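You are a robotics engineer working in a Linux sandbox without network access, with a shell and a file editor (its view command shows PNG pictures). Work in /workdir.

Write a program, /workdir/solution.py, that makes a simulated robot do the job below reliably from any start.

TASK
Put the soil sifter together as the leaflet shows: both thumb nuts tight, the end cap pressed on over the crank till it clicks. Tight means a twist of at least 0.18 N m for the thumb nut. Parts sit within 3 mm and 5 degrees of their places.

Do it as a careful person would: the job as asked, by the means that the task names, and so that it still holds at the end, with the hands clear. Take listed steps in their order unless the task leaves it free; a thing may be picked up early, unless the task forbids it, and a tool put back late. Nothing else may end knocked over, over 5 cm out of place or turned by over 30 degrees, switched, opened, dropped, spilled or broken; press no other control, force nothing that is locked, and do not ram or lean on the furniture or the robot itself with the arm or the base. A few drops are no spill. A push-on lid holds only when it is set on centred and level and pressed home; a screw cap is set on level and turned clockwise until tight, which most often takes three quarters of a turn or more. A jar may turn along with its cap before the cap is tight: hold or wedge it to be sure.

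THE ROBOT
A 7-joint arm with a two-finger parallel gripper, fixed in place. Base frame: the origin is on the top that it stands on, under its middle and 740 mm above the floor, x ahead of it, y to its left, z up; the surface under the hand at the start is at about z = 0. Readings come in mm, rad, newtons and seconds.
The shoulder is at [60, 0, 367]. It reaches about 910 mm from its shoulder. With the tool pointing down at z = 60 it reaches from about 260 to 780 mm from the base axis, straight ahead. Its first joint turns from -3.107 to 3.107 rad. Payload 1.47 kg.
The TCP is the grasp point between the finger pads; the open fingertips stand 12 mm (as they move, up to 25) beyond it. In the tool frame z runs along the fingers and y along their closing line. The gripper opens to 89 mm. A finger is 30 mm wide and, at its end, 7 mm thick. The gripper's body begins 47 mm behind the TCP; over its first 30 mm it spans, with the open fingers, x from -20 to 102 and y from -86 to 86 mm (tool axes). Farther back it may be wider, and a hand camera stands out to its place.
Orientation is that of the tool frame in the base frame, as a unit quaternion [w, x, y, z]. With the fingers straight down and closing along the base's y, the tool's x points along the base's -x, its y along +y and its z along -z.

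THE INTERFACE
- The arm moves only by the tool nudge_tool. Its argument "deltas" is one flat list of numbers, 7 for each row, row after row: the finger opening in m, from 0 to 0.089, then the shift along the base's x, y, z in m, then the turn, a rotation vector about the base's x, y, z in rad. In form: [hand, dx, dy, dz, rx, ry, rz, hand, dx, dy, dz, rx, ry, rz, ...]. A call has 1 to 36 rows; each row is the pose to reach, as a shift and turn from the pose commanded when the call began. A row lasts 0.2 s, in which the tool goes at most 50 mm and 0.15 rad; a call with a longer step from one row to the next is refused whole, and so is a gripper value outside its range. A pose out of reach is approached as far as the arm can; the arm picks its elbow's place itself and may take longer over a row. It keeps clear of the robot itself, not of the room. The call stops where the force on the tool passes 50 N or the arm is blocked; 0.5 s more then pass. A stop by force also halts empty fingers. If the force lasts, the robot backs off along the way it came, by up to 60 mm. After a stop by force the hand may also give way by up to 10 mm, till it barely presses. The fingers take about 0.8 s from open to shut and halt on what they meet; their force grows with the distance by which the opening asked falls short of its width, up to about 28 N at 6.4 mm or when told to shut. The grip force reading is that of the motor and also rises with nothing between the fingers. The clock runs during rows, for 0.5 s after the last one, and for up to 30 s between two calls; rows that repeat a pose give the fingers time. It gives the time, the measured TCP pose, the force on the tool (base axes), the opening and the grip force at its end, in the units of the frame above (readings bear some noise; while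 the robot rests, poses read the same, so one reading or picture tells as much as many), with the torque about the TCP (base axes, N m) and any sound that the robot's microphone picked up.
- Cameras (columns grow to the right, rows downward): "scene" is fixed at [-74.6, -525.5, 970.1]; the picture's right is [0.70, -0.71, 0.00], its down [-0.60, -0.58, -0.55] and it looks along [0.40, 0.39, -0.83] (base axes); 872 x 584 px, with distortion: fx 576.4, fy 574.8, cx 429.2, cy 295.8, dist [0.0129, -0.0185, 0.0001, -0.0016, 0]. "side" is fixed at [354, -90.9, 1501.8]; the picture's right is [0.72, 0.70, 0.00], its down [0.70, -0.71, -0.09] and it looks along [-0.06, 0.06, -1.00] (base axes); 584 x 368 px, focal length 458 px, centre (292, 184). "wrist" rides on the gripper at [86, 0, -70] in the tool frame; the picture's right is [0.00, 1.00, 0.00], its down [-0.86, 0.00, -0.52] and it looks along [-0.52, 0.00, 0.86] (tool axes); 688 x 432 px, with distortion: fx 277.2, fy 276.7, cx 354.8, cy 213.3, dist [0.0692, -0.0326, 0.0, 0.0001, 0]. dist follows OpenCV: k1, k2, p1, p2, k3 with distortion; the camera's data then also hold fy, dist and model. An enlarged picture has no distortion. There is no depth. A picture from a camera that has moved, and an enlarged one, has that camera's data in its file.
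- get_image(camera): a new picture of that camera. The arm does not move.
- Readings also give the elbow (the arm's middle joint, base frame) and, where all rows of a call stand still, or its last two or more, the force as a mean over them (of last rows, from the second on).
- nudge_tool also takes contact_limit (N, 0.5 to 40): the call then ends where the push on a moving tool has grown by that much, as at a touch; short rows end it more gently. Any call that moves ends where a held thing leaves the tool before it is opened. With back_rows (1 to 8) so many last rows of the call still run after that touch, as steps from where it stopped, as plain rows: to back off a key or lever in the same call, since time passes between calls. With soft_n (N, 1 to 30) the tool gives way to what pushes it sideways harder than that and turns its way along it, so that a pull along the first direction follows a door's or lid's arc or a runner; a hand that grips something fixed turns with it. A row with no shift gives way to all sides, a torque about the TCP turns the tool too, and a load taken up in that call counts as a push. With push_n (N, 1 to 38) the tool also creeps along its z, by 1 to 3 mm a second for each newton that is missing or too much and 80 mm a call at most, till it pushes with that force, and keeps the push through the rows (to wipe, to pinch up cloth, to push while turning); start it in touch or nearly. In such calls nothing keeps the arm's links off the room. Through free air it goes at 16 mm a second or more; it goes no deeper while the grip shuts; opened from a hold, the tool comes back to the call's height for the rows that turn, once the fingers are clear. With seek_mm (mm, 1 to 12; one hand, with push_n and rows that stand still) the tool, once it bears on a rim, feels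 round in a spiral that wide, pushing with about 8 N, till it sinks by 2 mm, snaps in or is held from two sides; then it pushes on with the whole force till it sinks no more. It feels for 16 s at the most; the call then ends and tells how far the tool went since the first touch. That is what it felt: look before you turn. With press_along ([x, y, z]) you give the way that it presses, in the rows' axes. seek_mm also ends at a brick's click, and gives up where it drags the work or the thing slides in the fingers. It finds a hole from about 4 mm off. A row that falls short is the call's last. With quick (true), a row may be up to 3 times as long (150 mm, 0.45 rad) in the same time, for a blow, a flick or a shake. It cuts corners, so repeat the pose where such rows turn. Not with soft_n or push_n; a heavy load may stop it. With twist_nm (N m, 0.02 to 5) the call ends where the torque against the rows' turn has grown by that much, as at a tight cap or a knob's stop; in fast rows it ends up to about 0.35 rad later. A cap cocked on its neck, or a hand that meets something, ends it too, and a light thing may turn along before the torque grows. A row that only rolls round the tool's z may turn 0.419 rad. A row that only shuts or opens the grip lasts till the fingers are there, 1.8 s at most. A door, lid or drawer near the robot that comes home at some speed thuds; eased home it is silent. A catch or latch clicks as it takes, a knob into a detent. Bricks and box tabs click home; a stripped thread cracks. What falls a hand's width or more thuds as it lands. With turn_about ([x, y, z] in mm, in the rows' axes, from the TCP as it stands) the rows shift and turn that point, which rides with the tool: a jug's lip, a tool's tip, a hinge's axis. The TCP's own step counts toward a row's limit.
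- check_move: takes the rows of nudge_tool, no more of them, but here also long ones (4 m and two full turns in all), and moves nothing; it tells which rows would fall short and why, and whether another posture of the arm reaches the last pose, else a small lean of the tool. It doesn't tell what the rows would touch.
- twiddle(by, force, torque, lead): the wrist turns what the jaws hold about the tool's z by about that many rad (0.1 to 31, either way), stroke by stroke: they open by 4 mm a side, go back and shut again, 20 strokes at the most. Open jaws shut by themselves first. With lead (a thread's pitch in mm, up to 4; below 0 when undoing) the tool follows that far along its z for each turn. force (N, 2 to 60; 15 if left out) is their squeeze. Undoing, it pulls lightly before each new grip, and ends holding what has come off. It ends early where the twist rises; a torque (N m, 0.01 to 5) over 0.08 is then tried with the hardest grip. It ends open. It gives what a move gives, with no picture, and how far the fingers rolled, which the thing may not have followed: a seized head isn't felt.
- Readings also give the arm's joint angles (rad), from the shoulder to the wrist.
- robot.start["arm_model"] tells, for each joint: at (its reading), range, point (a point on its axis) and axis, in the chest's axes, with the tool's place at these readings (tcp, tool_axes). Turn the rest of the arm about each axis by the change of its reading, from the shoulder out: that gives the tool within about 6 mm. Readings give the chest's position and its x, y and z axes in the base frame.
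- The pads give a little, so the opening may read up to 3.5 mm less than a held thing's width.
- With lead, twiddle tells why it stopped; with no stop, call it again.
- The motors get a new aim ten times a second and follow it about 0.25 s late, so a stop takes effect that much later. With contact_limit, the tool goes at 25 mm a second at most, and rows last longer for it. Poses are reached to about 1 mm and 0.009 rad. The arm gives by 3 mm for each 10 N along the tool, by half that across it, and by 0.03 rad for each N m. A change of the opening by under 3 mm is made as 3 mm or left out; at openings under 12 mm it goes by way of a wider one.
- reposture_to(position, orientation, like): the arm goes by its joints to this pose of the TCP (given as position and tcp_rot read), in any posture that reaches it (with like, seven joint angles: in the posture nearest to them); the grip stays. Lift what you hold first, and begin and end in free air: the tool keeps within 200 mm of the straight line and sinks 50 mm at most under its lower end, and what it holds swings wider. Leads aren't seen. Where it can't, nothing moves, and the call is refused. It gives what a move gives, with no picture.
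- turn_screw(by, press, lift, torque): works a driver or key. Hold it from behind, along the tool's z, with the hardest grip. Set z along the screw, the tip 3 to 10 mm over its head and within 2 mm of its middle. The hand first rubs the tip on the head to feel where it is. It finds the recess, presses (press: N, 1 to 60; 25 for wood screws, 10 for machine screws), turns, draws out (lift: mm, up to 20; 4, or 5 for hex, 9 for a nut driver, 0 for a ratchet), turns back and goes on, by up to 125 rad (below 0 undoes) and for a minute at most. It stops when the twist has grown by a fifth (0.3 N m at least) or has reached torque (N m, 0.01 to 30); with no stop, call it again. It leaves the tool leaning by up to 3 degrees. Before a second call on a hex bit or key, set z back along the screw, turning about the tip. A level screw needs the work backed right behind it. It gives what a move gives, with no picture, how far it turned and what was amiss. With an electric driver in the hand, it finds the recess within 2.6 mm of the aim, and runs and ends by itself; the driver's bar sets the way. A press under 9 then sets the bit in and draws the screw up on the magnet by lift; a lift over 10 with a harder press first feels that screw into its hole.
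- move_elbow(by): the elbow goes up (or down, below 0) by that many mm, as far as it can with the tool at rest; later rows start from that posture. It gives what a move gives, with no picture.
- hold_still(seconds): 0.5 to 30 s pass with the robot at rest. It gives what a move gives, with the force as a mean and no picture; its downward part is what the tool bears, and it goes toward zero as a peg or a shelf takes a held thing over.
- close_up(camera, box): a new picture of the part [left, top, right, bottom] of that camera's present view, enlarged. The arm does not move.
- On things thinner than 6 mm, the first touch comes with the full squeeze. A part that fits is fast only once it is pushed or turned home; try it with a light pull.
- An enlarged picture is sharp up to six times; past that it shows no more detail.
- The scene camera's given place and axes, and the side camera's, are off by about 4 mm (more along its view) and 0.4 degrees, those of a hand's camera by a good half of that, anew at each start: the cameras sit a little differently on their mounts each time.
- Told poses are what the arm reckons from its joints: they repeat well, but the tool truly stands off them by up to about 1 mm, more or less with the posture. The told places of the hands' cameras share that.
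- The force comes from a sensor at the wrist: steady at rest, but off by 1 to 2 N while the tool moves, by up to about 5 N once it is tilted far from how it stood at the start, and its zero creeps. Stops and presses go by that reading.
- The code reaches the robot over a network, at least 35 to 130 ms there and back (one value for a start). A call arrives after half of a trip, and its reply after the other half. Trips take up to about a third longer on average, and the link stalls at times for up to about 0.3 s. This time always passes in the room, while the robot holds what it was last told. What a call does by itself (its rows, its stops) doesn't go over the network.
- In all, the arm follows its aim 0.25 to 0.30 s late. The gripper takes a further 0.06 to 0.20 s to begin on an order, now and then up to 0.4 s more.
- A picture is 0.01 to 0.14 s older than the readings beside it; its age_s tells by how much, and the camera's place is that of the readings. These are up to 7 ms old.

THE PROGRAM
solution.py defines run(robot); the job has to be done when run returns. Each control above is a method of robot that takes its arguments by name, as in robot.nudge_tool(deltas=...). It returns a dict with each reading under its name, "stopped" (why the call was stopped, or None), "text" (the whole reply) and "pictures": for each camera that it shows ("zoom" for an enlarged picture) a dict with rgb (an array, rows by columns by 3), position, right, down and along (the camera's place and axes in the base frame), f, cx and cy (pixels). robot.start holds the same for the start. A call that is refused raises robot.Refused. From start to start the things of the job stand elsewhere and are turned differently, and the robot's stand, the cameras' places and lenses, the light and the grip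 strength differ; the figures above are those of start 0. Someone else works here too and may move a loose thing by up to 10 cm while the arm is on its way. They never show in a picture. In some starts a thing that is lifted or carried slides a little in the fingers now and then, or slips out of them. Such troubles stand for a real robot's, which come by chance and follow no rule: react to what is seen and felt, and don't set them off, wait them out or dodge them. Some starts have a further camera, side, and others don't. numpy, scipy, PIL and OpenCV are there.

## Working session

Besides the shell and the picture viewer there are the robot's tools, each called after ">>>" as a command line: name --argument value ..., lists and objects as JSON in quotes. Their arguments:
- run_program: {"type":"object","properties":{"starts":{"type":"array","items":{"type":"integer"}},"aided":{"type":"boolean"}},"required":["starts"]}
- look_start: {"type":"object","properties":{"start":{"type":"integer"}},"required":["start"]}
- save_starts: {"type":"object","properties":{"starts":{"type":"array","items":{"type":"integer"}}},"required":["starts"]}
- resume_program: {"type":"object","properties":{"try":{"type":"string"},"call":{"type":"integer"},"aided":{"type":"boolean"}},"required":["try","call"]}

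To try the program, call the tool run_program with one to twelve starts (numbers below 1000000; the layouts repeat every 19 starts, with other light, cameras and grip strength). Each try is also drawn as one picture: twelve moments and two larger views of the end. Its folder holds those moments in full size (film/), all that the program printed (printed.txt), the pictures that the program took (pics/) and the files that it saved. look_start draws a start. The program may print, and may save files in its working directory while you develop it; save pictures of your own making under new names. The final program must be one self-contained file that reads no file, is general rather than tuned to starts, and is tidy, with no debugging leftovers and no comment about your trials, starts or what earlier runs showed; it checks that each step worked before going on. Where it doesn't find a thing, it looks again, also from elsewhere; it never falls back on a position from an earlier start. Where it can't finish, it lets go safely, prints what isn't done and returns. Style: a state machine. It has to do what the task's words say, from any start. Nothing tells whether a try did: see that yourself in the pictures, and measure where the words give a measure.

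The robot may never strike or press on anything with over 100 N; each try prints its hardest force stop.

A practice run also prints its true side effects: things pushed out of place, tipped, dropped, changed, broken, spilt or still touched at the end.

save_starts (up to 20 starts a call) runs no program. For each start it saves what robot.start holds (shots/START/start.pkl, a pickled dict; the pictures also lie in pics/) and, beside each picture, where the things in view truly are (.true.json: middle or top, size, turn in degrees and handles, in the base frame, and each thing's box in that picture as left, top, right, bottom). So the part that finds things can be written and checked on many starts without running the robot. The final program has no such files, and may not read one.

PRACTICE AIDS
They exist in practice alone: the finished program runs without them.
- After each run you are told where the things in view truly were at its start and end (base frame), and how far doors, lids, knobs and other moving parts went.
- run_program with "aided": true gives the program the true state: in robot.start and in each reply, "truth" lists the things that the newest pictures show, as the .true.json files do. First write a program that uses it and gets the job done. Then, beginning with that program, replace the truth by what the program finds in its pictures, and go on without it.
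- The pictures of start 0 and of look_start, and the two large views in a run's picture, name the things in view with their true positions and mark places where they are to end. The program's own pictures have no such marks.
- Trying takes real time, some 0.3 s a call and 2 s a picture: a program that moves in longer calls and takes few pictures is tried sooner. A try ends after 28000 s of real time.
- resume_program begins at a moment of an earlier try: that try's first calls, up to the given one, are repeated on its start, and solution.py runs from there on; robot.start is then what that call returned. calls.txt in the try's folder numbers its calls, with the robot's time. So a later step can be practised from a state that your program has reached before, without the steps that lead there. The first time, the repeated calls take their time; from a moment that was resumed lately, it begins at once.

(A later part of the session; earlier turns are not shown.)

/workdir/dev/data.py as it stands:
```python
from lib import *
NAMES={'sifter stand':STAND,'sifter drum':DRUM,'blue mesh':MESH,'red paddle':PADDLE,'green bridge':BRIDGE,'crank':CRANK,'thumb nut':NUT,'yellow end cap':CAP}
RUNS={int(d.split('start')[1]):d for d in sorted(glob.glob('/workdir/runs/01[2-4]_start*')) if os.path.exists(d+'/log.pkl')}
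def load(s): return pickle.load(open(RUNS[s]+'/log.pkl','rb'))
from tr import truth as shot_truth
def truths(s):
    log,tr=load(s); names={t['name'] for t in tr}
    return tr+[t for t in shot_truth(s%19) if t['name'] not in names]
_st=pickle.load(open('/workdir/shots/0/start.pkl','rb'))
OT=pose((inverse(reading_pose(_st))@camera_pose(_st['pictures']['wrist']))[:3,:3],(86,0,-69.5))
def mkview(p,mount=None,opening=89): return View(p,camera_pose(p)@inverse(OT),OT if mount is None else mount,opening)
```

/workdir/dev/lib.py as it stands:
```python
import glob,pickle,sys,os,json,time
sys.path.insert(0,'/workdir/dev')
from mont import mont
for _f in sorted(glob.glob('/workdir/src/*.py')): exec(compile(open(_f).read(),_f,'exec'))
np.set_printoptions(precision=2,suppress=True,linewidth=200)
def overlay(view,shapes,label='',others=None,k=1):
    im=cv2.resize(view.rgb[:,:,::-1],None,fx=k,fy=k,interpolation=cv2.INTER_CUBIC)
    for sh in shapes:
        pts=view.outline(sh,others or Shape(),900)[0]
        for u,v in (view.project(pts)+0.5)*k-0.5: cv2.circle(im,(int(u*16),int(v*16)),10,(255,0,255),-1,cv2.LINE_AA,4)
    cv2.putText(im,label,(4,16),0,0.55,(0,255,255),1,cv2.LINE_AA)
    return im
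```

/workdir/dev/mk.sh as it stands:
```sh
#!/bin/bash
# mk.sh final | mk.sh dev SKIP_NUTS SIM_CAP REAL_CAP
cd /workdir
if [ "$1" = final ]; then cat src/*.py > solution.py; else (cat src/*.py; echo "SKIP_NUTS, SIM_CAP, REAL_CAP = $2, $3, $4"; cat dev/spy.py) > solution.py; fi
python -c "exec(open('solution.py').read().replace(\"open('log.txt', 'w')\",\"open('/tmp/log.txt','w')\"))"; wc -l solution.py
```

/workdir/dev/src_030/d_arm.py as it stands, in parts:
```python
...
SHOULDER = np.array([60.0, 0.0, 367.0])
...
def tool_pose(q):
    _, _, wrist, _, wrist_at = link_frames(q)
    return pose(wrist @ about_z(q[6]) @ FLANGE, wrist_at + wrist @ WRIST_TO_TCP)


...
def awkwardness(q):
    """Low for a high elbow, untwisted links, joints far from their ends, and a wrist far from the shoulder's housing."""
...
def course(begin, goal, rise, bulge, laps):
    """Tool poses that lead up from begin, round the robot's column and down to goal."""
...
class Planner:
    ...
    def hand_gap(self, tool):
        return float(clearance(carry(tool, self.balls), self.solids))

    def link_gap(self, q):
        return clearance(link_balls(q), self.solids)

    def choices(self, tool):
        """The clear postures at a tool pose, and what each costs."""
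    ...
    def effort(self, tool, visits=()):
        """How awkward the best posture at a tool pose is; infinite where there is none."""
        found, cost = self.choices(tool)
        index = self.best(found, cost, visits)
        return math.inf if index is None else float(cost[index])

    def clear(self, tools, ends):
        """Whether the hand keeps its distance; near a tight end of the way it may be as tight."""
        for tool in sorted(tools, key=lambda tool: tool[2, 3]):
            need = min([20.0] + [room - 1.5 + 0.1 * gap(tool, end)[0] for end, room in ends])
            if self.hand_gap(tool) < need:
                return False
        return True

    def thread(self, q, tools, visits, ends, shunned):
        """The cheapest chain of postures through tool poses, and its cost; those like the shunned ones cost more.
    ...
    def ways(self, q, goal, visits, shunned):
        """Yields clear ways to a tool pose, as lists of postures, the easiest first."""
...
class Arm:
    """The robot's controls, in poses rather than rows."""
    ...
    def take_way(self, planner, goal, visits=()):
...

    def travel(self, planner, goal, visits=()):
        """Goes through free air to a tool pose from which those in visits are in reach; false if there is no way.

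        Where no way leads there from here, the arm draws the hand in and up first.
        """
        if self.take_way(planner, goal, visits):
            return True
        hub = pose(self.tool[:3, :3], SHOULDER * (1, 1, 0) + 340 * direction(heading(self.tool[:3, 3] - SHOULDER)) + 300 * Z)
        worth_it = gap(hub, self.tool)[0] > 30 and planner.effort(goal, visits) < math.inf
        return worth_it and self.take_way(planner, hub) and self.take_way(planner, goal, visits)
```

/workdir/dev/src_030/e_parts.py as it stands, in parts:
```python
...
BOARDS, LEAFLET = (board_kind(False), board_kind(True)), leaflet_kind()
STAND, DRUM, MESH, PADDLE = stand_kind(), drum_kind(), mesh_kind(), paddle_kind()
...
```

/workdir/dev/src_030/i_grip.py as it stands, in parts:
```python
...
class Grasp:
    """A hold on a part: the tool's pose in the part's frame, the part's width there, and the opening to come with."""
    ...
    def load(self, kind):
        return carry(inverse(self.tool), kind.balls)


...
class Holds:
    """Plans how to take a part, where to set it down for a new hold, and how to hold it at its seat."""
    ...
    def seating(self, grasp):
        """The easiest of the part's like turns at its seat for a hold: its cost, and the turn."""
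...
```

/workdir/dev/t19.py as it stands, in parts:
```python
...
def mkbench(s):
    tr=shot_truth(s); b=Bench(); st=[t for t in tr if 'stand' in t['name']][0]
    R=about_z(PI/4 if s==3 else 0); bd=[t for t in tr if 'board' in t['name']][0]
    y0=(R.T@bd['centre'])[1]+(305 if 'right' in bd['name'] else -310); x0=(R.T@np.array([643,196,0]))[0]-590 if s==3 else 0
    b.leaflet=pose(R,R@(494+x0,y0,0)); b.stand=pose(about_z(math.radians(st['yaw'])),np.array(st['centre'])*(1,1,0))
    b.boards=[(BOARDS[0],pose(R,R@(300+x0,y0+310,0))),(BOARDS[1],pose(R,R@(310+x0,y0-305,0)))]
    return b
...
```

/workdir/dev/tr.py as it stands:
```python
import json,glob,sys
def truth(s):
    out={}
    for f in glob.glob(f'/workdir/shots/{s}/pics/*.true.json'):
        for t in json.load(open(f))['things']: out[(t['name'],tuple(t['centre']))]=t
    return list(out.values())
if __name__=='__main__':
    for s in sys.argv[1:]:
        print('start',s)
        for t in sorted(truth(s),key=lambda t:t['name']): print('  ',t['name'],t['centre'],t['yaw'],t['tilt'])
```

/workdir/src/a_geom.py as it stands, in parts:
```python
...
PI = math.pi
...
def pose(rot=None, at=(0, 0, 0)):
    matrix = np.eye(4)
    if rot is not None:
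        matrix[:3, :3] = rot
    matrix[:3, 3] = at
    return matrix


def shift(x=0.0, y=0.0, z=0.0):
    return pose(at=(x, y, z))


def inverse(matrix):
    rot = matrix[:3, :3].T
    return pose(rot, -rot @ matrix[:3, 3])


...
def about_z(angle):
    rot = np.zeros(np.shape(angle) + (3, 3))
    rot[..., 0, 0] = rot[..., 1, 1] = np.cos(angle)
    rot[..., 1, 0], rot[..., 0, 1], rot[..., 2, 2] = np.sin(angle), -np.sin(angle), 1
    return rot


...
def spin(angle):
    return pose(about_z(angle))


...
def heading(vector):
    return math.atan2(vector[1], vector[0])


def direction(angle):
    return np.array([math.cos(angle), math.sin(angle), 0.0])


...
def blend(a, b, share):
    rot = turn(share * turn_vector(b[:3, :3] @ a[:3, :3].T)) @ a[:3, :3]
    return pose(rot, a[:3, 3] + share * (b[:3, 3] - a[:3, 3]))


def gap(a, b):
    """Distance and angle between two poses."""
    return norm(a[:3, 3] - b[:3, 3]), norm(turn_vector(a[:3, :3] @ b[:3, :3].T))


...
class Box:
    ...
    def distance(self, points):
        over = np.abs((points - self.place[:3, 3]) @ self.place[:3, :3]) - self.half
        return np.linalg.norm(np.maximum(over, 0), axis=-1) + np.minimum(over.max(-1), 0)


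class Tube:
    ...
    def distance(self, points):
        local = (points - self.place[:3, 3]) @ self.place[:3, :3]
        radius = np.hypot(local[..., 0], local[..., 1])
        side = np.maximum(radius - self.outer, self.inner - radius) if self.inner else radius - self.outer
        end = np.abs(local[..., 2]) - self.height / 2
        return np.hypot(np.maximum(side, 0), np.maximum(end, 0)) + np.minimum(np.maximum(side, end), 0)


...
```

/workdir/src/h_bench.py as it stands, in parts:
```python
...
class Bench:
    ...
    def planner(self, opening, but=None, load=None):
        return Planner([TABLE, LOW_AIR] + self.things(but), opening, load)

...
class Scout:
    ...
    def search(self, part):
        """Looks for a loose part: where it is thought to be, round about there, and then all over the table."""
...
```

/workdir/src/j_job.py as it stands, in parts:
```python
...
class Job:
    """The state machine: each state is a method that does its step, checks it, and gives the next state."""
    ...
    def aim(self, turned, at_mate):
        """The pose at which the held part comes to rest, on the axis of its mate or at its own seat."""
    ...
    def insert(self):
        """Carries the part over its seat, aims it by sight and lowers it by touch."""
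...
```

```bash
cd /workdir && python - <<'E'
import json,glob,numpy as np
for f in sorted(glob.glob('runs/035_start200/pics/*_zoom.json'))[-9:]:
    d=json.load(open(f)); print(f[-13:],np.round(d['position'],1),np.round(d['along'],2),[k for k in d if k not in('position','right','down','along')])
E
grep -n "PICK drum" -A14 runs/036_start200/log.txt | cut -c1-210 | head -24; python dev/mont.py 2>&1 | tail -2; cat dev/mont.py
```

```text
118_zoom.json [547.5  42.1 248.3] [ 0.24 -0.09 -0.97] ['f', 'cx', 'cy', 'age_s']
123_zoom.json [ 201.2 -560.4  317.5] [-0.06  0.13 -0.99] ['f', 'cx', 'cy', 'age_s']
126_zoom.json [ 309.4 -403.3  247.5] [-0.44 -0.64 -0.63] ['f', 'cx', 'cy', 'age_s']
132_zoom.json [171.  107.8 179.3] [ 0.36 -0.37 -0.86] ['f', 'cx', 'cy', 'age_s']
143_zoom.json [168.5 109.7 180.9] [ 0.37 -0.37 -0.85] ['f', 'cx', 'cy', 'age_s']
148_zoom.json [168.5 109.7 180.9] [ 0.37 -0.37 -0.85] ['f', 'cx', 'cy', 'age_s']
153_zoom.json [168.5 109.7 180.9] [ 0.37 -0.37 -0.85] ['f', 'cx', 'cy', 'age_s']
158_zoom.json [168.5 109.7 180.9] [ 0.37 -0.37 -0.85] ['f', 'cx', 'cy', 'age_s']
162_zoom.json [168.5 109.7 180.9] [ 0.37 -0.37 -0.85] ['f', 'cx', 'cy', 'age_s']
35:[ 164.0 #90] PICK drum q [-1.4  0.2 -0.1  2.2  0.6  0.6  1.8] real 163
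36-[ 164.0 #90]   grasp direct True w 12 open 38.0 lean 0 cam [-0.5   0.87  0.  ] at [231.  48.  49.] slide [0. 0. 0.] 0.6s
37-[ 179.2 #97]   fit drum v20 score 0.73 moved [-1.   0.5  0.5] at [229.4  48.5  34.5] yaw 30.1 tilt 0.3 | err [-0.6  0.5 -0.5] true yaw -90.0 tilt 0
38-[ 189.2 #103] INSERT drum q [ 1.8  0.2 -1.7  2.8 -2.6 -0.4  0.6] real 184
39-[ 189.2 #103]    REFUSED reposture_to it found no way there; nothing [ 1.16 -0.25 -1.23  2.88 -1.42  0.25 -0.28]
40-[ 199.2 #109]   held v21 score 0.46/0.78 slid [ 0.1 -0.3  6.4] [ 0.2 -0.1  2.4] at [ 307.5 -213.7  206.7] yaw 148.4 tilt 0.1 | err [-0.5 -0.7 -0.3] true yaw 29.0 tilt 0
41-[ 201.8 #111]   fit stand v22 score 0.75/0.75/0.76 n1 moved [-0.6 -0.1 -0.4] at [ 307.5 -213.2   67.6] yaw 90.8 tilt 0.1 | err [ 0.5 -0.2 -0.4] true yaw -89.0 tilt 0
42-[ 205.1 #114]   held v23 score 0.77/0.77 slid [ 0. -0.  0.] [-0.   0.  -0.1] at [ 306.6 -213.2  177.3] yaw 150.7 tilt 0.1 | err [-0.4 -0.2  0.3] true yaw 31.0 tilt 0
43-[ 205.1 #114]   fit stand v24 score 0.75/0.75/0.75 n2 moved [-0.1  0.1  0. ] at [ 307.4 -213.2   67.6] yaw 90.8 tilt 0.1 | err [ 0.4 -0.2 -0.4] true yaw -89.0 tilt 0
44-[ 214.6 #116]      nudge [ 0.    0.   -7.45] [0. 0. 0.] pos [307.1, -212.4, 105.7] F [-0.6, 0.0, -2.2] Tz 0.0 open 11.5 stopped in row 3: the force on the tool  
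45-[ 214.6 #116]   felt down: off [0.4 0.5 0.8]
46-[ 214.6 #116] RELEASE drum q [-0.3  0.1 -0.4  2.8  0.1  0.3  1.3] real 213
47-[ 219.5 #119] CHECK drum q [-0.4 -0.4 -0.3  2.7 -0.2  0.9  1.5] real 216
48-[ 222.0 #122]   fit stand v25 score 0.78/0.77/0.77 n1 moved [ 0.1  0.  -0.2] at [ 307.5 -213.1   67.3] yaw 90.8 tilt 0.1 | err [ 0.5 -0.1 -0.7] true yaw -89.0 tilt 0
49-[ 223.3 #124]   fit drum v26 score 0.71 moved [-0.1 -0.6  0.1] at [ 307.5 -212.9   83.4] yaw 150.7 tilt 0.5 | err [-0.5 -0.9 -0.6] true yaw 31.0 tilt 0
                      ~~~~~~~~^^^
IndexError: list index out of range
import sys,cv2,numpy as np
def mont(files,out,cols,scale=1.0):
    ims=[cv2.imread(f) if isinstance(f,str) else f for f in files]
    h=max(i.shape[0] for i in ims); w=max(i.shape[1] for i in ims)
    rows=(len(ims)+cols-1)//cols
    M=np.zeros((rows*h,cols*w,3),np.uint8)
    for k,i in enumerate(ims):
        y,x=(k//cols)*h,(k%cols)*w
        M[y:y+i.shape[0],x:x+i.shape[1]]=i
        if isinstance(files[k],str): cv2.putText(M,files[k].split('/')[-1][:-4],(x+4,y+16),0,0.55,(0,255,255),1,cv2.LINE_AA)
    if scale!=1: M=cv2.resize(M,None,fx=scale,fy=scale,interpolation=cv2.INTER_AREA)
    cv2.imwrite(out,M)
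if __name__=='__main__':
    mont(sys.argv[4:],sys.argv[1],int(sys.argv[2]),float(sys.argv[3]))
```

```bash
cd /workdir && cat > solution.py <<'E'
import numpy as np
def run(robot):
    s=robot.start; print(s['position'],s['tcp_rot'],s['joint angles'],s['opening'],s['stopped'])
    def go(d,n,**k):
        rows=[]
        for i in range(1,n+1): rows+=[0.0,*(np.array(d)*i/n/1000),0,0,0]
        r=robot.nudge_tool(deltas=[float(v) for v in rows],**k)
        print(d,r['position'],r['joint angles'],r['stopped'],'|',r['text'][:420].replace('\n',' ')); return r
    go((0,0,30),8,contact_limit=9); go((0,0,40),4); go((0,0,40),4)
    r=robot.move_elbow(by=60); print('elbow',r['position'],r['joint angles'],r['text'][:200])
    go((0,0,40),4)
    go((40,12,0),4); go((0,0,40),4)
E
```

```text
(no output)
```

>>> resume_program --try "035_start200" --call 113

```text
start 200: the program ran to its end; ended at 262 s after 7 calls; force stops 0; side effects: cs drum is still touched; picture: runs/037_start200/film.png
truly, at the start (base frame, mm): sifter stand middle [307.0, -213.0, 68.0], turned -89.0 degrees; sifter drum middle [230.0, 48.0, 35.0], turned -90.0 degrees; blue mesh middle [411.0, 125.0, 19.0], turned -87.0 degrees; red paddle middle [404.0, -493.0, 53.0], turned -91.0 degrees; green bridge middle [198.0, -555.0, 26.0], turned -91.0 degrees; crank middle [291.0, -587.0, 30.0], turned 52.0 degrees; thumb nut middle [276.0, -479.0, 17.0], turned 85.0 degrees; thumb nut middle [488.0, -497.0, 12.0], turned -20.0 degrees; yellow end cap middle [440.0, -680.0, 17.0], turned 31.0 degrees; sifter leaflet middle [590.0, -220.0, 133.0], turned -90.0 degrees
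truly, at the end (base frame, mm): sifter stand middle [307.0, -213.0, 68.0], turned -89.0 degrees; sifter drum middle [271.0, 60.0, 138.0], turned -90.0 degrees; blue mesh middle [411.0, 125.0, 19.0], turned -87.0 degrees; red paddle middle [404.0, -493.0, 53.0], turned -91.0 degrees; green bridge middle [198.0, -555.0, 26.0], turned -91.0 degrees; crank middle [291.0, -587.0, 30.0], turned 52.0 degrees; thumb nut middle [276.0, -479.0, 17.0], turned 85.0 degrees; thumb nut middle [488.0, -497.0, 12.0], turned -20.0 degrees; yellow end cap middle [440.0, -680.0, 17.0], turned 31.0 degrees; left sifter parts board middle [302.0, 110.0, 5.0], turned -90.0 degrees; yellow cloth middle [398.0, 398.0, 25.0], its own corners [[465.0, 463.0, 1.0], [411.0, 378.0, 1.0], [316.0, 266.0, 1.0], [359.0, 491.0, 4.0]], 25% lying open; sifter leaflet middle [590.0, -220.0, 133.0], turned -90.0 degrees; potted snake plant middle [602.0, 335.0, 289.0], turned 90.0 degrees
9, -263.9, 471.9] out of reach, approached as far as the arm can: row 4 (row 4: the arm would meet the robot's body; short by 8.0 mm and 0.0 rad) joints allow a turn ab
(0, 0, 40) [229.8, 49.2, 112.1] [1.056, -1.218, -1.489, 3.161, -1.506, 1.22, -1.272] None | t: 256.1 position: [229.8, 49.2, 112.1] tcp_rot: [0.005, 0.383, 0.924, -0.002] ft_force: [-0.2, 0.3, -2.0] wrist_torque: [-0.05, -0.04, 0.0] opening: 11.9 grasp_force: 27.9 joint angles: [1.056, -1.218, -1.489, 3.161, -1.506, 1.22, -1.272] elbow: [-28.9, -263.9, 471.9] out of reach, approached as far as the arm can: row 1 (row 1: the arm would meet the robot's body; short by 10.0 mm and 0.0 rad) joints allow a turn a
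elbow [229.8, 49.3, 112.2] [1.056, -1.218, -1.489, 3.161, -1.506, 1.22, -1.272] t: 257.1
position: [229.8, 49.3, 112.2]
tcp_rot: [0.005, 0.383, 0.924, -0.002]
ft_force: [-0.2, 0.3, -2.1]
wrist_torque: [-0.03, -0.03, 0.0]
opening: 11.9
grasp_force: 28.2
joint angles: [1.056, -1.21
(0, 0, 40) [229.8, 49.3, 112.2] [1.056, -1.218, -1.489, 3.161, -1.506, 1.22, -1.272] None | t: 257.9 position: [229.8, 49.3, 112.2] tcp_rot: [0.005, 0.383, 0.924, -0.002] ft_force: [-0.2, 0.4, -2.1] wrist_torque: [-0.05, -0.04, 0.0] opening: 11.9 grasp_force: 27.7 joint angles: [1.056, -1.218, -1.489, 3.161, -1.506, 1.22, -1.272] elbow: [-28.9, -263.9, 471.9] out of reach, approached as far as the arm can: row 1 (row 1: the arm would meet the robot's body; short by 10.0 mm and 0.0 rad) joints allow a turn a
(40, 12, 0) [269.6, 61.7, 111.5] [1.333, -1.19, -1.541, 3.004, -1.497, 1.203, -1.164] None | t: 259.4 position: [269.6, 61.7, 111.5] tcp_rot: [0.005, 0.384, 0.923, -0.002] ft_force: [-0.1, 0.3, -2.0] wrist_torque: [-0.04, -0.04, -0.01] opening: 11.9 grasp_force: 27.3 joint angles: [1.333, -1.19, -1.541, 3.004, -1.497, 1.203, -1.164] elbow: [47.2, -276.0, 476.9] joints allow a turn about the tool's z of: [4.189, -1.745] chest position: [-0.0, -0.1, 367.0] chest axes: [[1.0, 0.0, 0.0], [0.0, 1.0, 0.0], [0.0, 0
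(0, 0, 40) [270.4, 60.8, 151.1] [1.26, -1.26, -1.314, 3.007, -1.286, 1.3, -1.225] None | t: 261.6 position: [270.4, 60.8, 151.1] tcp_rot: [0.005, 0.383, 0.924, -0.002] ft_force: [-0.1, 0.0, -2.3] wrist_torque: [0.0, -0.01, 0.0] opening: 11.9 grasp_force: 28.1 joint angles: [1.26, -1.26, -1.314, 3.007, -1.286, 1.3, -1.225] elbow: [24.1, -277.2, 469.0] joints allow a turn about the tool's z of: [5.411, -1.92] chest position: [-0.0, -0.1, 367.0] chest axes: [[1.0, 0.0, 0.0], [0.0, 1.0, 0.0], [0.0, 0.0, 1.0]
```

```bash
cd /workdir && head -c 900 runs/037_start200/printed.txt; echo; dev/mk.sh final; cat > dev/t32.py <<'E'
import sys; sys.path.insert(0,'dev')
from t19 import *
np.set_printoptions(precision=2,suppress=True,linewidth=200)
b=mkbench(10); b.stand=pose(about_z(math.radians(90.8)),(307.5,-213,0))
q=np.array([1.056, -1.218, -1.489, 3.161, -1.506, 1.22, -1.272]); tool=tool_pose(q); print(tool, awkwardness(q))
part=b.parts[0]; part.place=None
g=Grasp(inverse(shift(*tool[:2,3],tool[2,3]-40)@spin(PI/2))@tool,12,38,True)
pl=b.planner(12,part,g.load(DRUM)); print('hand gap',pl.hand_gap(tool),'link',pl.link_gap(q))
hub = pose(tool[:3, :3], SHOULDER * (1, 1, 0) + 340 * direction(heading(tool[:3, 3] - SHOULDER)) + 300 * Z)
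ends=[(t,pl.hand_gap(t)) for t in (tool,hub)]
for rise,bulge in itertools.product((None,0),(0,1)):
    tools=course(tool,hub,rise,bulge,0); ok=pl.clear(tools[:-1],ends)
    print(rise,bulge,ok,[round(pl.hand_gap(t)) for t in tools][:14],[len(pl.choices(t)[0]) for t in tools][:14], pl.thread(q,tools,[],ends,np.zeros((0,7)))[1])
print(next(pl.ways(q,hub,[],np.zeros((0,7))),None))
pl=b.planner(38)
for z in (49,109,119):
    t=pose(tool[:3,:3],(230,49,z)); f,c=pl.choices(t); o=np.argsort(c)
    print(z,len(f)); print(np.c_[f[o],c[o]][::max(1,len(f)//6)])
E
python dev/t32.py
```

```text
[230.0, 49.3, 48.5] [0.003, 0.381, 0.925, -0.002] [-0.026, 0.25, -0.054, 2.883, -2.11, -0.007, -0.326] 11.9 None
(0, 0, 30) [230.5, 49.2, 80.0] [0.833, -0.145, -0.981, 3.157, -1.15, 0.136, -1.351] None | t: 252.6 position: [230.5, 49.2, 80.0] tcp_rot: [0.004, 0.384, 0.923, -0.001] ft_force: [-0.5, 0.1, -2.6] wrist_torque: [-0.02, -0.09, 0.01] opening: 11.9 grasp_force: 27.4 joint angles: [0.833, -0.145, -0.981, 3.157, -1.15, 0.136, -1.351] elbow: [82.8, -39.0, 661.1] joints allow a turn about the tool's z of: [0.0, -0.698] chest position: [-0.0, -0.1, 367.0] chest axes: [[1.0, 0.0, 0.0], [0.0, 1.0, 0.0], [0.0, 0.0, 1
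(0, 0, 40) [229.8, 49.3, 112.3] [1.056, -1.218, -1.487, 3.163, -1.506, 1.22, -1.272] None | t: 255.3 position: [229.8, 49.3, 112.3] tcp_rot: [0.005, 0.383, 0.924, -0.002] ft_force: [-0.2, 0.2, -2.0] wrist_torque: [-0.02, -0.04, 0.0] opening: 11.9 grasp_force: 27.6 joint angl
2153 solution.py
[[ -0.7    0.71   0.01 229.67]
 [  0.71   0.7   -0.01  49.3 ]
 [ -0.01  -0.    -1.   111.8 ]
 [  0.     0.     0.     1.  ]] 4.848494887039219
hand gap 8.666212455292396 link -25.64023918973706
None 0 True [9, 23, 40, 61, 80, 80, 80, 80, 80, 80, 80, 80, 80] [99, 102, 97, 96, 96, 122, 119, 115, 110, 110, 106, 105, 105] inf
None 1 True [9, 35, 62, 80, 80, 80, 80, 80, 80, 80, 80, 80, 80, 80] [99, 100, 100, 114, 126, 123, 119, 124, 118, 114, 116, 113, 110, 105] inf
0 0 False [16, 26, 26, 23, 10, 6, 29, 52, 76, 80, 80, 80, 80, 80] [94, 92, 75, 54, 55, 60, 91, 109, 115, 110, 108, 106, 105, 105] inf
0 1 False [16, 26, 26, 23, 10, 6, 44, 80, 80, 80, 80, 80, 80, 80] [94, 92, 75, 54, 55, 60, 98, 114, 108, 105, 106, 105, 105, 105] inf
None
49 100
[[-0.12  0.24  0.02  2.9  -2.07  0.01 -0.38  1.76]
 [-0.3   0.24  0.17  2.92 -1.99  0.05 -0.49  2.28]
 [ 0.26  0.3  -0.16  2.77 -2.63 -0.08  0.38  2.75]
 [ 1.49  1.26 -1.22  2.97 -1.27 -1.2  -0.69  3.51]
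 [ 0.35  0.31  0.04  2.74  2.91 -0.09  1.41  4.37]
 [-2.97 -0.28  2.97  2.82 -2.37 -0.06  0.03  8.13]
 [-1.65 -1.26  1.92  2.97 -1.27 -1.2  -0.69 11.42]]
109 104
[[ 2.1  -0.36 -1.5   2.88  2.2  -0.46  2.28  2.41]
 [ 1.59  0.25 -1.55  2.83 -2.45 -0.38  0.18  2.66]
 [ 1.63  0.68 -1.67  2.95 -1.88 -0.71 -0.44  3.21]
 [ 2.62 -0.09 -2.23  2.77  2.9  -0.32  1.41  5.08]
 [-0.99  0.24  1.55  2.84  2.42 -0.39  2.03  9.04]
 [-1.52 -0.3   1.53  2.86 -2.32 -0.41  0.03 10.53]
 [-1.74 -0.13  1.89  2.78 -2.77 -0.33  0.59 11.75]]
119 101
[[ 2.01 -0.42 -1.4   2.88  2.2  -0.53  2.28  2.37]
 [ 1.74  0.33 -1.73  2.85 -2.37 -0.46  0.08  2.74]
 [ 1.73  0.17 -1.61  2.79 -2.69 -0.39  0.49  3.17]
 [ 1.63  0.09 -1.42  2.77 -2.93 -0.36  0.8   4.53]
 [-1.14  0.2   1.65  2.81  2.58 -0.4   1.82 10.1 ]
 [-1.4  -0.26  1.45  2.82 -2.49 -0.42  0.23 10.6 ]
 [-1.42 -0.16  1.55  2.79 -2.73 -0.38  0.54 11.32]]
```

```bash
cd /workdir && python - <<'E'
import glob,re
n=0
for f in sorted(glob.glob('runs/*/log.txt')):
    if f.startswith('runs/029'): continue
    L=open(f).read().split('\n'); n+=1; st=None
    for i,l in enumerate(L):
        m=re.match(r'\[\s*([\d.]+) #\d+\] ([A-Z_]{4,}) (.*?) q',l)
        if m: st=(m[2],m[3],float(m[1]))
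        if 'SETBACK the part slipped' in l:
            t=float(l[1:7]); pos=re.search(r'\[(-?[\d.]+), (-?[\d.]+), (-?[\d.]+)\]',L[i-1])
            loc=next((x for x in L[i:i+30] if 'locate' in x),'')
            mm=re.search(r'score ([\d.]+).*? at (\[.*?\]).*?tilt ([\d.]+)',loc)
            print(f[5:-8],st[0],st[1],f'+{t-st[2]:.1f}s',pos and pos[0],'->',mm and mm.groups())
print(n)
E
cat src/c_vision.py
```

```text
019_start11 INSERT drum +3.5s [343.9, -22.5, 190.1] -> ('0.83', '[352.   -8.8  35.3]', '0.3')
019_start11 PICK paddle +21.5s [283.2, -687.0, 53.3] -> ('0.71', '[ 302.8 -688.5   12.5]', '90.3')
019_start11 SET_DOWN paddle +17.0s [324.6, 135.3, 60.5] -> ('0.74', '[327.9 125.2  21.3]', '90.5')
021_start61 INSERT crank +5.2s [394.4, -314.1, 194.7] -> ('0.68', '[ 255.3 -229.2   10.4]', '89.7')
021_start61 PICK crank +21.5s [364.9, 153.0, 108.7] -> ('0.64', '[353.9 180.5  19.4]', '89.3')
021_start64 PICK drum +26.8s [233.9, 110.0, 117.4] -> ('0.77', '[225.4 101.5  33.5]', '0.1')
021_start64 INSERT paddle +2.1s [411.3, -284.9, 239.8] -> ('0.66', '[ 440.5 -265.1   20.6]', '89.6')
021_start65 PICK bridge +18.4s [200.4, -624.5, 112.6] -> ('0.95', '[ 204.1 -625.4   24.3]', '0.2')
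021_start67 INSERT drum +9.5s [306.6, -211.8, 202.9] -> ('0.84', '[ 307.3 -213.    83.6]', '0.1')
021_start67 SET_DOWN thumb nut +12.3s [397.3, 128.5, 197.0] -> ('0.80', '[542.3 159.3   7.7]', '180.0')
021_start67 PICK crank +19.1s [275.1, -607.8, 108.3] -> ('0.68', '[ 261.  -627.9   18.6]', '89.4')
021_start67 SET_DOWN crank +6.6s [385.6, 196.1, 121.4] -> ('0.70', '[355.1 232.9  19.1]', '89.8')
021_start69 PICK paddle +13.5s [394.0, -318.9, 124.8] -> ('0.73', '[ 394.2 -319.8   52.4]', '0.1')
021_start71 INSERT thumb nut +3.1s [355.5, 225.3, 221.8] -> ('0.26', '[368.2 214.3  35.4]', '90.6')
025_start71 INSERT thumb nut +5.0s [309.3, -277.1, 97.5] -> ('0.80', '[ 340.3 -227.9   15.9]', '179.5')
025_start71 SET_DOWN crank +6.0s [341.9, -87.0, 221.6] -> ('0.60', '[ 306.2 -171.2   19.1]', '88.9')
025_start81 INSERT mesh +3.0s [385.6, 50.4, 184.2] -> ('0.93', '[392.7  92.1  20. ]', '0.1')
028_start81 INSERT paddle +4.7s [384.4, 98.1, 210.7] -> ('0.69', '[338.6 178.4  21.6]', '90.1')
028_start95 INSERT drum +14.4s None -> ('0.79', '[326.    4.8  84. ]', '0.1')
036_start206 PICK drum +26.5s [241.8, -80.1, 119.5] -> ('0.76', '[243.4 -78.6  34.1]', '0.1')
53


# ---------------------------------------------------------------- seeing

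NARROWING = np.array([0.6, 0.45, 0.35, 0.25, 0.18, 0.13])


def camera_pose(picture):
    axes = np.stack([picture["right"], picture["down"], picture["along"]], 1)
    return pose(Rotation.from_matrix(axes).as_matrix(), picture["position"])


class View:
    """A picture of the hand camera, without distortion.

    mount is how the camera truly sits on the tool; hand is the surface of the fingers and of their load.
    """

    def __init__(self, picture, tool, mount, opening):
        self.tool, self.camera = tool, tool @ mount
        self.focal, self.centre = picture["f"], np.array([picture["cx"], picture["cy"]]) - 0.5
        self.rgb = picture["rgb"]
        self.size = np.array(self.rgb.shape[1::-1])
        self.hand = finger_shape(opening).moved(tool)
        self.tone = np.log(cv2.GaussianBlur(self.rgb.astype(np.float32), (0, 0), 0.8) + 25)

    def local(self, points):
        return (points - self.camera[:3, 3]) @ self.camera[:3, :3]

    def pixels(self, local):
        return self.focal * local[..., :2] / np.maximum(local[..., 2:], 1.0) + self.centre

    def project(self, points):
        return self.pixels(self.local(points))

    def ray(self, pixel):
        flat = (np.asarray(pixel, float) - self.centre) / self.focal
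        return np.concatenate([flat, np.ones(flat.shape[:-1] + (1,))], -1) @ self.camera[:3, :3].T

    def on_level(self, pixel, z):
        ray = self.ray(pixel)
        return self.camera[:3, 3] + ray * (z - self.camera[2, 3]) / np.minimum(ray[..., 2:], -1e-6)

    def shows(self, pixels, border=0):
        return ((pixels > border) & (pixels < self.size - 1 - border)).all(-1)

    def grain(self, point):
        """Millimetres to a pixel at a point."""
        return max(self.local(point)[2], 1.0) / self.focal

    def facing(self, faces):
        local = self.local(faces)
        return local[((normals(local) * local[:, 0]).sum(1) < 0) & (local[..., 2].min(1) > 5)]

    def silhouette(self, shape):
        mask = np.zeros(self.rgb.shape[:2], np.uint8)
        for corners in np.clip(self.pixels(self.facing(shape.faces)) * 8, -1e6, 1e6).astype(np.int32):
            cv2.fillConvexPoly(mask, corners, 1, cv2.LINE_8, 3)
        return mask > 0

    def hidden(self, points, faces):
        """Which points lie behind any of the faces."""
        local, faces = self.local(points), self.facing(faces)
        spots, corners = self.pixels(local).astype(np.float32), self.pixels(faces).astype(np.float32)
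        low, high = corners.min(1), corners.max(1)
        u, v = spots[:, :1], spots[:, 1:]
        point, face = np.nonzero((u >= low[:, 0]) & (u <= high[:, 0]) & (v >= low[:, 1]) & (v <= high[:, 1]))
        rim, to_spot = (np.roll(corners, -1, 1) - corners)[face], spots[point, None] - corners[face]
        inside = (rim[..., 0] * to_spot[..., 1] - rim[..., 1] * to_spot[..., 0] <= 1e-3).all(1)
        point, face = point[inside], face[inside]
        out = normals(faces)[face]
        share = (out * faces[face, 0]).sum(1) / np.minimum((out * local[point]).sum(1), -1e-9)
        behind = np.zeros(len(points), bool)
        behind[point[(1 - share) * local[point, 2] > 0.6]] = True
        return behind

    def outline(self, shape, others, most):
        """Points on the visible edges of a shape: their places, edges, shares along them and picture normals."""
        front = ((self.camera[:3, 3] - shape.edges.mean(1))[:, None] * shape.sides).sum(-1) > 0
        ends = self.local(shape.edges)
        live = np.nonzero(((front[:, 0] != front[:, 1]) | (shape.creased & front.any(1))) & (ends[..., 2].min(1) > 5))[0]
        ends = self.pixels(ends[live])
        run = ends[:, 1] - ends[:, 0]
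        length = np.linalg.norm(run, axis=1) + 1e-9
        weight = np.minimum(length, 900) * (self.shows(ends, -100).any(1) | (length > 200))
        total = np.cumsum(np.r_[0, weight])
        marks = np.arange(0.5, total[-1], max(3.0, total[-1] / most))
        slot = np.searchsorted(total, marks) - 1
        edge, share = live[slot], (marks - total[slot]) / weight[slot]
        points = shape.edges[edge, 0] + share[:, None] * (shape.edges[edge, 1] - shape.edges[edge, 0])
        across = np.c_[-run[slot, 1], run[slot, 0]] / length[slot, None]
        keep = np.nonzero(self.shows(self.project(points), 5))[0]
        if len(shape.faces):
            keep = keep[~self.hidden(points[keep], np.concatenate([shape.faces, others.faces, self.hand.faces]))]
        return points[keep], edge[keep], share[keep], across[keep]

    def steps(self, pixels, across, reach, count=4):
        """The strongest steps of tone along each normal: their offsets in pixels and their weights."""
        offsets = np.arange(-reach - 2, reach + 3, dtype=np.float32)
        line = pixels[:, None] + offsets[:, None] * across[:, None]
        along = np.c_[across[:, 1], -across[:, 0]][:, None]
        lanes = [cv2.remap(self.tone, (line + k * along).astype(np.float32), None, cv2.INTER_LINEAR,
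                           borderMode=cv2.BORDER_REPLICATE) for k in (-2, 0, 2)]
        tone = sum(lanes) / 3
        slope = np.linalg.norm(tone[:, 2:] - tone[:, :-2], axis=-1) / 2
        sideways = np.linalg.norm(lanes[2] - lanes[0], axis=-1)[:, 2:-2] / 4
        left, middle, right = slope[:, :-2], slope[:, 1:-1], slope[:, 2:]
        strength = np.where((middle > left) & (middle >= right), np.maximum(middle - 1.5 * sideways - 0.004, 0), 0)
        fine = offsets[2:-2] + 0.5 * (left - right) / np.minimum(left - 2 * middle + right, -1e-9)
        best = np.argsort(-strength * (1 - 0.5 * (offsets[2:-2] / reach) ** 2), axis=1)[:, :count]
        strength = np.take_along_axis(strength, best, 1)
        return np.clip(np.take_along_axis(fine, best, 1), -reach - 1, reach + 1), strength / (strength + 0.025)


class Match:
    """The edge points of a posed shape in one view, with the picture's steps near them."""

    def __init__(self, view, shape, place, others, reach, most):
        points, self.edge, self.share, self.across = view.outline(shape.moved(place), others, most)
        self.view, self.points = view, apply(inverse(place), points)
        self.grain = view.grain(points.mean(0)) if len(points) else 1.0
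        if len(points):
            pixels = view.project(points)
            offsets, self.weights = view.steps(pixels, self.across, int(np.clip(reach / self.grain, 3, 60)))
            self.marks = offsets + (pixels * self.across).sum(1)[:, None]

    def misses(self, place):
        return self.marks - (self.view.project(apply(place, self.points)) * self.across).sum(1)[:, None]

    def pull(self, place, spread):
        """For each point: the miss in mm, its weight, and its slope against a shift of the point."""
        misses = self.misses(place)
        belief = self.weights * np.exp(-0.5 * (misses / max(spread / self.grain, 0.8)) ** 2)
        total = belief.sum(1)
        local = self.view.local(apply(place, self.points))
        slope = np.c_[self.across, -(self.across * local[:, :2]).sum(1) / local[:, 2]] * self.view.focal / local[:, 2:]
        weight = total / (total + 0.25) * min(1.0, 150 / len(total)) / (0.5 + spread) ** 2
        return self.grain * (belief * misses).sum(1) / (total + 1e-9), weight, self.grain * slope

    def support(self, place):
        return (np.minimum(1, 2 * self.weights) * np.exp(-0.5 * (self.misses(place) / max(0.3 / self.grain, 1.1)) ** 2)).max(1)


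def fit(shape, place, views, reaches=(6, 3, 1.5), slack=(20, 20, 20, 1, 1, 1), others=None, most=500, pivot=None, axes=None):
    """Moves a shape until its edges lie on those of the pictures; gives its pose and the share of edges that agree.

    slack tells how far it may shift (mm) and turn (rad) about the pivot, in the base's axes or the given ones.
    Each view has a little play of its own.
    """
    others, begin = others or Shape(), place
    pivot = shape.faces.mean((0, 1)) if pivot is None else pivot
    stiffness = np.diag(1 / np.square(np.r_[slack, np.full(3 * len(views), 0.25 if len(views) > 1 else 0.01)]))
    if axes is not None:
        both = np.kron(np.eye(2), axes)
        stiffness[:6, :6] = both @ stiffness[:6, :6] @ both.T
    plays = np.zeros((len(views), 3))
    for reach in reaches:
        matches = [(i, Match(view, shape, shift(*plays[i]) @ place, others, reach, most)) for i, view in enumerate(views)]
        matches = [(i, match) for i, match in matches if len(match.points) > 5]
        if not matches:
            return place, 0.0
        for spread in reach * NARROWING:
            middle = apply(place, pivot)
            drift = np.r_[middle - apply(begin, pivot), turn_vector(place[:3, :3] @ begin[:3, :3].T), plays.ravel()]
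            matrix, vector = stiffness.copy(), -stiffness @ drift
            for i, match in matches:
                miss, weight, slope = match.pull(shift(*plays[i]) @ place, spread)
                slope = slope @ match.view.camera[:3, :3].T
                rows = np.zeros((len(miss), len(drift)))
                rows[:, :6] = np.c_[slope, np.cross(apply(place, match.points) - middle, slope)]
                rows[:, 6 + 3 * i:9 + 3 * i] = slope
                matrix += rows.T @ (rows * weight[:, None])
                vector += rows.T @ (weight * miss)
            step = np.linalg.solve(matrix, vector)
            place = shift(*(middle + step[:3])) @ pose(turn(step[3:6])) @ shift(*-middle) @ place
            plays = plays + step[6:].reshape(-1, 3)
    return place, float(np.concatenate([match.support(shift(*plays[i]) @ place) for i, match in matches]).mean())


def calibrate(shape, place, views, mount):
    """Finds how the hand camera truly sits, from views of the open fingers and of a shape that stands on the table."""
    stiffness = np.diag(1 / np.square([30, 30, 1, 0.002, 0.002, 1, 3, 3, 3, 0.006, 0.006, 0.006]))
    place, total = pose(about_z(heading(place[:3, 0])), place[:3, 3] * (1, 1, 0)), np.zeros(12)
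    for reach in (7, 5, 3, 2, 1.2):
        matches = [(Match(view, shape, place, Shape(), reach, 700), None) for view in views]
        matches += [(Match(view, finger_edges(), view.tool, Shape(), reach, 100), view.tool) for view in views]
        for spread in reach * NARROWING:
            matrix, vector = stiffness.copy(), -stiffness @ total
            for match, tool in (entry for entry in matches if len(entry[0].points) > 5):
                at = place if tool is None else tool
                miss, weight, slope = match.pull(at, spread)
                points, outer = apply(at, match.points), slope @ match.view.camera[:3, :3].T * (tool is None)
                rows = np.c_[outer, np.cross(points - place[:3, 3], outer), -slope, -np.cross(match.view.local(points), slope)]
                matrix += rows.T @ (rows * weight[:, None])
                vector += rows.T @ (weight * miss)
            step = np.linalg.solve(matrix, vector)
            total += step
            place = pose(turn(step[3:6]) @ place[:3, :3], place[:3, 3] + step[:3])
            mount = mount @ pose(turn(step[9:]), step[6:9])
            for view in views:
                view.camera = view.tool @ mount
    return pose(about_z(heading(place[:3, 0])), place[:3, 3] * (1, 1, 0)), mount
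```

```bash
cd /workdir && python - <<'E'
p='src/d_arm.py'; s=open(p).read()
old=s[s.index('    def travel(self, planner, goal, visits=()):'):]
new='''    def take_line(self, planner, goal):
        """Leaves a cramped posture by two straight moves, the first of them as level as the room allows."""
        begin = self.tool
        for climb in (0, 0.3, 0.7):
            bend = blend(begin, goal, 0.3)
            bend[2, 3] = blend(begin, goal, climb)[2, 3]
            line = [blend(a, b, share) for a, b in ((begin, bend), (bend, goal)) for share in np.linspace(0.1, 1, 10)]
            if planner.clear(line, [(begin, planner.hand_gap(begin))]):
                self.go(bend, pace=5, contact_limit=8)
                if not self.stopped:
                    self.go(goal, pace=5, contact_limit=8)
                return gap(self.tool, begin)[0] > 20
        return False

    def travel(self, planner, goal, visits=()):
        """Goes through free air to a tool pose from which those in visits are in reach; false if there is no way.

        Where no way leads there from here, the arm first brings the hand up to a handy distance.
        """
        if self.take_way(planner, goal, visits):
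            return True
        hub = pose(self.tool[:3, :3], SHOULDER * (1, 1, 0) + 340 * direction(heading(self.tool[:3, 3] - SHOULDER)) + 300 * Z)
        if gap(hub, self.tool)[0] < 30 or planner.effort(goal, visits) == math.inf:
            return False
        return (self.take_way(planner, hub) or self.take_line(planner, hub)) and self.take_way(planner, goal, visits)
'''
s=s.replace(old,new); open(p,'w').write(s)
E
dev/mk.sh final; cat >> solution.py <<'E'

def run(robot):
    np.set_printoptions(precision=2,suppress=True,linewidth=200)
    job=Job(robot); b=job.bench; arm=job.arm; arm.grip=0
    b.leaflet=shift(494,-220,0); b.stand=pose(about_z(math.radians(90.8)),(307.5,-213,0))
    b.boards=[(BOARDS[0],shift(302,110,0)),(BOARDS[1],shift(318,-556,0))]
    part=job.part=b.parts[0]; b.parts[1].place=shift(411,125,9); tool=arm.tool
    job.grasp=Grasp(inverse(shift(*tool[:2,3],tool[2,3]-40)@spin(PI/2))@tool,12,38,True)
    print(arm.q,arm.tool[:3,3])
    f=Arm.take_line
    def tl(self,*a):
        r=f(self,*a); print('line',r,self.q,self.tool[:3,3],self.stopped,self.fell_short); return r
    Arm.take_line=tl
    cost,turned=Holds(b,part).seating(job.grasp)
    over=lambda h: shift(z=h-part.rest)@job.aim(turned,True)@job.grasp.tool
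    print(cost,arm.travel(job.planner(),over(part.hover+35),[over(part.rest)]),arm.q,arm.tool[:3,3])
E
```

```text
2168 solution.py
```

>>> resume_program --try "035_start200" --call 115

```text
start 200: the program crashed; ended at 255 s after 0 calls; force stops 0; side effects: cs drum is still touched; picture: runs/038_start200/film.png
truly, at the start (base frame, mm): sifter stand middle [307.0, -213.0, 68.0], turned -89.0 degrees; sifter drum middle [230.0, 48.0, 35.0], turned -90.0 degrees; blue mesh middle [411.0, 125.0, 19.0], turned -87.0 degrees; red paddle middle [404.0, -493.0, 53.0], turned -91.0 degrees; green bridge middle [198.0, -555.0, 26.0], turned -91.0 degrees; crank middle [291.0, -587.0, 30.0], turned 52.0 degrees; thumb nut middle [276.0, -479.0, 17.0], turned 85.0 degrees; thumb nut middle [488.0, -497.0, 12.0], turned -20.0 degrees; yellow end cap middle [440.0, -680.0, 17.0], turned 31.0 degrees; sifter leaflet middle [590.0, -220.0, 133.0], turned -90.0 degrees
truly, at the end (base frame, mm): sifter stand middle [307.0, -213.0, 68.0], turned -89.0 degrees; sifter drum middle [230.0, 49.0, 98.0], turned -90.0 degrees; blue mesh middle [411.0, 125.0, 19.0], turned -87.0 degrees; red paddle middle [404.0, -493.0, 53.0], turned -91.0 degrees; green bridge middle [198.0, -555.0, 26.0], turned -91.0 degrees; crank middle [291.0, -587.0, 30.0], turned 52.0 degrees; thumb nut middle [276.0, -479.0, 17.0], turned 85.0 degrees; thumb nut middle [488.0, -497.0, 12.0], turned -20.0 degrees; yellow end cap middle [440.0, -680.0, 17.0], turned 31.0 degrees; left sifter parts board middle [302.0, 110.0, 5.0], turned -90.0 degrees; yellow cloth middle [398.0, 398.0, 25.0], its own corners [[465.0, 463.0, 1.0], [411.0, 378.0, 1.0], [316.0, 266.0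, 1.0], [359.0, 491.0, 4.0]], 25% lying open; sifter leaflet middle [590.0, -220.0, 133.0], turned -90.0 degrees
Traceback (most recent call last):
  File "solution.py", line 2172, in run
    job=Job(robot); b=job.bench; arm=job.arm; arm.grip=0
  File "solution.py", line 1717, in __init__
    self.eye = Eye(robot, self.arm)
               ~~~^^^^^^^^^^^^^^^^^
  File "solution.py", line 1043, in __init__
    self.lens = robot.start["pictures"]["wrist"]
                ~~~~~~~~~~~~~~~~~~~~~~~^^^^^^^^^
KeyError: 'wrist'
```

```bash
cd /workdir && sed -i 's/^    job=Job(robot); b=job.bench/    Eye.__init__=lambda *a: None; job=Job(robot); b=job.bench/' solution.py && tail -16 solution.py | head -4
```

```text
def run(robot):
    np.set_printoptions(precision=2,suppress=True,linewidth=200)
    Eye.__init__=lambda *a: None; job=Job(robot); b=job.bench; arm=job.arm; arm.grip=0
```

>>> resume_program --try "035_start200" --call 115

```text
start 200: the program ran to its end; ended at 273 s after 4 calls; force stops 0; side effects: cs drum is still touched; picture: runs/039_start200/film.png
truly, at the start (base frame, mm): sifter stand middle [307.0, -213.0, 68.0], turned -89.0 degrees; sifter drum middle [230.0, 48.0, 35.0], turned -90.0 degrees; blue mesh middle [411.0, 125.0, 19.0], turned -87.0 degrees; red paddle middle [404.0, -493.0, 53.0], turned -91.0 degrees; green bridge middle [198.0, -555.0, 26.0], turned -91.0 degrees; crank middle [291.0, -587.0, 30.0], turned 52.0 degrees; thumb nut middle [276.0, -479.0, 17.0], turned 85.0 degrees; thumb nut middle [488.0, -497.0, 12.0], turned -20.0 degrees; yellow end cap middle [440.0, -680.0, 17.0], turned 31.0 degrees; sifter leaflet middle [590.0, -220.0, 133.0], turned -90.0 degrees
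truly, at the end (base frame, mm): sifter stand middle [307.0, -213.0, 68.0], turned -89.0 degrees; sifter drum middle [306.0, -213.0, 213.0], turned 91.0 degrees; blue mesh middle [411.0, 125.0, 19.0], turned -87.0 degrees; red paddle middle [404.0, -493.0, 53.0], turned -91.0 degrees; green bridge middle [198.0, -555.0, 26.0], turned -91.0 degrees; crank middle [291.0, -587.0, 30.0], turned 52.0 degrees; thumb nut middle [276.0, -479.0, 17.0], turned 85.0 degrees; thumb nut middle [488.0, -497.0, 12.0], turned -20.0 degrees; yellow end cap middle [440.0, -680.0, 17.0], turned 31.0 degrees; sifter leaflet middle [590.0, -220.0, 133.0], turned -90.0 degrees; left sifter parts board middle [302.0, 110.0, 5.0], turned -90.0 degrees; right sifter parts board middle [318.0, -556.0, 19.0], turned -91.0 degrees
[ 1.06 -1.22 -1.49  3.16 -1.51  1.22 -1.27] [229.5  49.2 111.8]
line True [ 1.68 -1.12 -1.07  2.44 -0.92  1.52 -1.27] [386.9  95.  299.4]  False
-0.01046394893937906 True [-0.39 -0.35 -0.33  2.68 -0.15  0.81  0.17] [ 306.4 -213.   226.9]
```

```bash
cd /workdir && dev/mk.sh final; cat dev/data.py | head -50; cat dev/mkdrop.py; for d in runs/029_*; do echo $d $(tail -1 $d/printed.txt | cut -c1-140) $(grep -m1 -i "drop" $d/log.txt | cut -c1-120); done
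```

```text
2168 solution.py
from lib import *
NAMES={'sifter stand':STAND,'sifter drum':DRUM,'blue mesh':MESH,'red paddle':PADDLE,'green bridge':BRIDGE,'crank':CRANK,'thumb nut':NUT,'yellow end cap':CAP}
RUNS={int(d.split('start')[1]):d for d in sorted(glob.glob('/workdir/runs/01[2-4]_start*')) if os.path.exists(d+'/log.pkl')}
def load(s): return pickle.load(open(RUNS[s]+'/log.pkl','rb'))
from tr import truth as shot_truth
def truths(s):
    log,tr=load(s); names={t['name'] for t in tr}
    return tr+[t for t in shot_truth(s%19) if t['name'] not in names]
_st=pickle.load(open('/workdir/shots/0/start.pkl','rb'))
OT=pose((inverse(reading_pose(_st))@camera_pose(_st['pictures']['wrist']))[:3,:3],(86,0,-69.5))
def mkview(p,mount=None,opening=89): return View(p,camera_pose(p)@inverse(OT),OT if mount is None else mount,opening)
import sys; sys.path.insert(0,'dev')
from tr import truth
SC={9:[('NUT',(-15,42))],17:[('CAP',(10,40))],2:[('CRANK',(5,35))],4:[('MESH',(0,40))],6:[('PADDLE',(0,22))],7:[('BRIDGE',(0,38))],
    8:[('DRUM',(0,45))],12:[('NUT',(25,-38))],16:[('CAP',(-30,-35))],18:[('PADDLE',(15,45))],10:[('CRANK',(0,-25))],13:[('MESH',(10,14))]}
out={}
for n,v in SC.items():
    c=[t for t in truth(n) if 'stand' in t['name']][0]['centre']; out[(c[0],c[1])]=v
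open('solution.py','a').write(f'''
DROPS={out!r}
def _drops():
    f=Job.regard_load; todo=[]; init=[False]
    def g(self,*a,**k):
        if not init[0]:
            init[0]=True; key=min(DROPS,key=lambda c: norm(np.array(c)-self.bench.stand[:2,3])); todo.extend(DROPS[key]); say('DROPS',todo)
        if todo and not a and not k and self.part.kind is globals()[todo[0][0]]:
            off=todo.pop(0)[1]; want=apply(self.bench.stand,(*off,0)); self.arm.nudge((want-self.held()[:3,3])*(1,1,0))
            self.arm.set_grip(self.arm.opening+16); self.arm.nudge((0,0,25)); self.arm.set_grip(0); self.arm.rest(1.5); self.eye.shoot(); say('DROPPED',self.part.kind.name)
            raise Setback('the part slipped from the fingers (test)')
        return f(self,*a,**k)
    Job.regard_load=g
_drops()
''')
runs/029_start101 The sifter is put together: both nuts are tight and the cap has clicked on. [ 201.0 #104] DROPS [('PADDLE', (0, 22))]
runs/029_start102 Not done: bridge, thumb nut, thumb nut, crank, end cap (the bridge is not to be seen). [ 195.9 #108] DROPS [('BRIDGE', (0, 38))]
runs/029_start103 The sifter is put together: both nuts are tight and the cap has clicked on. [ 272.2 #160] DROPS [('DRUM', (0, 45))]
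runs/029_start104 Not done: thumb nut, thumb nut, crank, end cap (found no place to look from). [ 167.6 #91] DROPS [('NUT', (-15, 42))]
runs/029_start105 Not done: thumb nut, thumb nut, crank, end cap (the thumb nut does not sit in its place). [ 209.7 #107] DROPS [('CRANK', (0, -25))]
runs/029_start112 Not done: end cap (found no way to take the end cap). [ 202.2 #109] DROPS [('CAP', (10, 40))]
runs/029_start113 Not done: paddle, bridge, thumb nut, thumb nut, crank, end cap (the paddle is not to be seen). [ 192.0 #103] DROPS [('PADDLE', (15, 45))]
runs/029_start126 Not done: thumb nut, thumb nut, crank, end cap (found no place to look from). [ 183.1 #100] DROPS [('NUT', (25, -38))]
runs/029_start127 Not done: mesh, paddle, bridge, thumb nut, thumb nut, crank, end cap (the mesh is not to be seen). [ 202.1 #104] DROPS [('MESH', (10, 14))]
runs/029_start130 The sifter is put together: both nuts are tight and the cap has clicked on. [ 224.7 #116] DROPS [('CAP', (-30, -35))]
runs/029_start97 Not done: crank, end cap (found no way to take the crank). [ 213.2 #105] DROPS [('CRANK', (5, 35))]
runs/029_start99 The sifter is put together: both nuts are tight and the cap has clicked on. [ 203.6 #108] DROPS [('MESH', (0, 40))]
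```

```bash
cd /workdir && python dev/mont.py /tmp/m.png 3 0.6 runs/035_start206/pics/{146,150,154,157,160,164}_zoom.png
```

```text
(no output)
```

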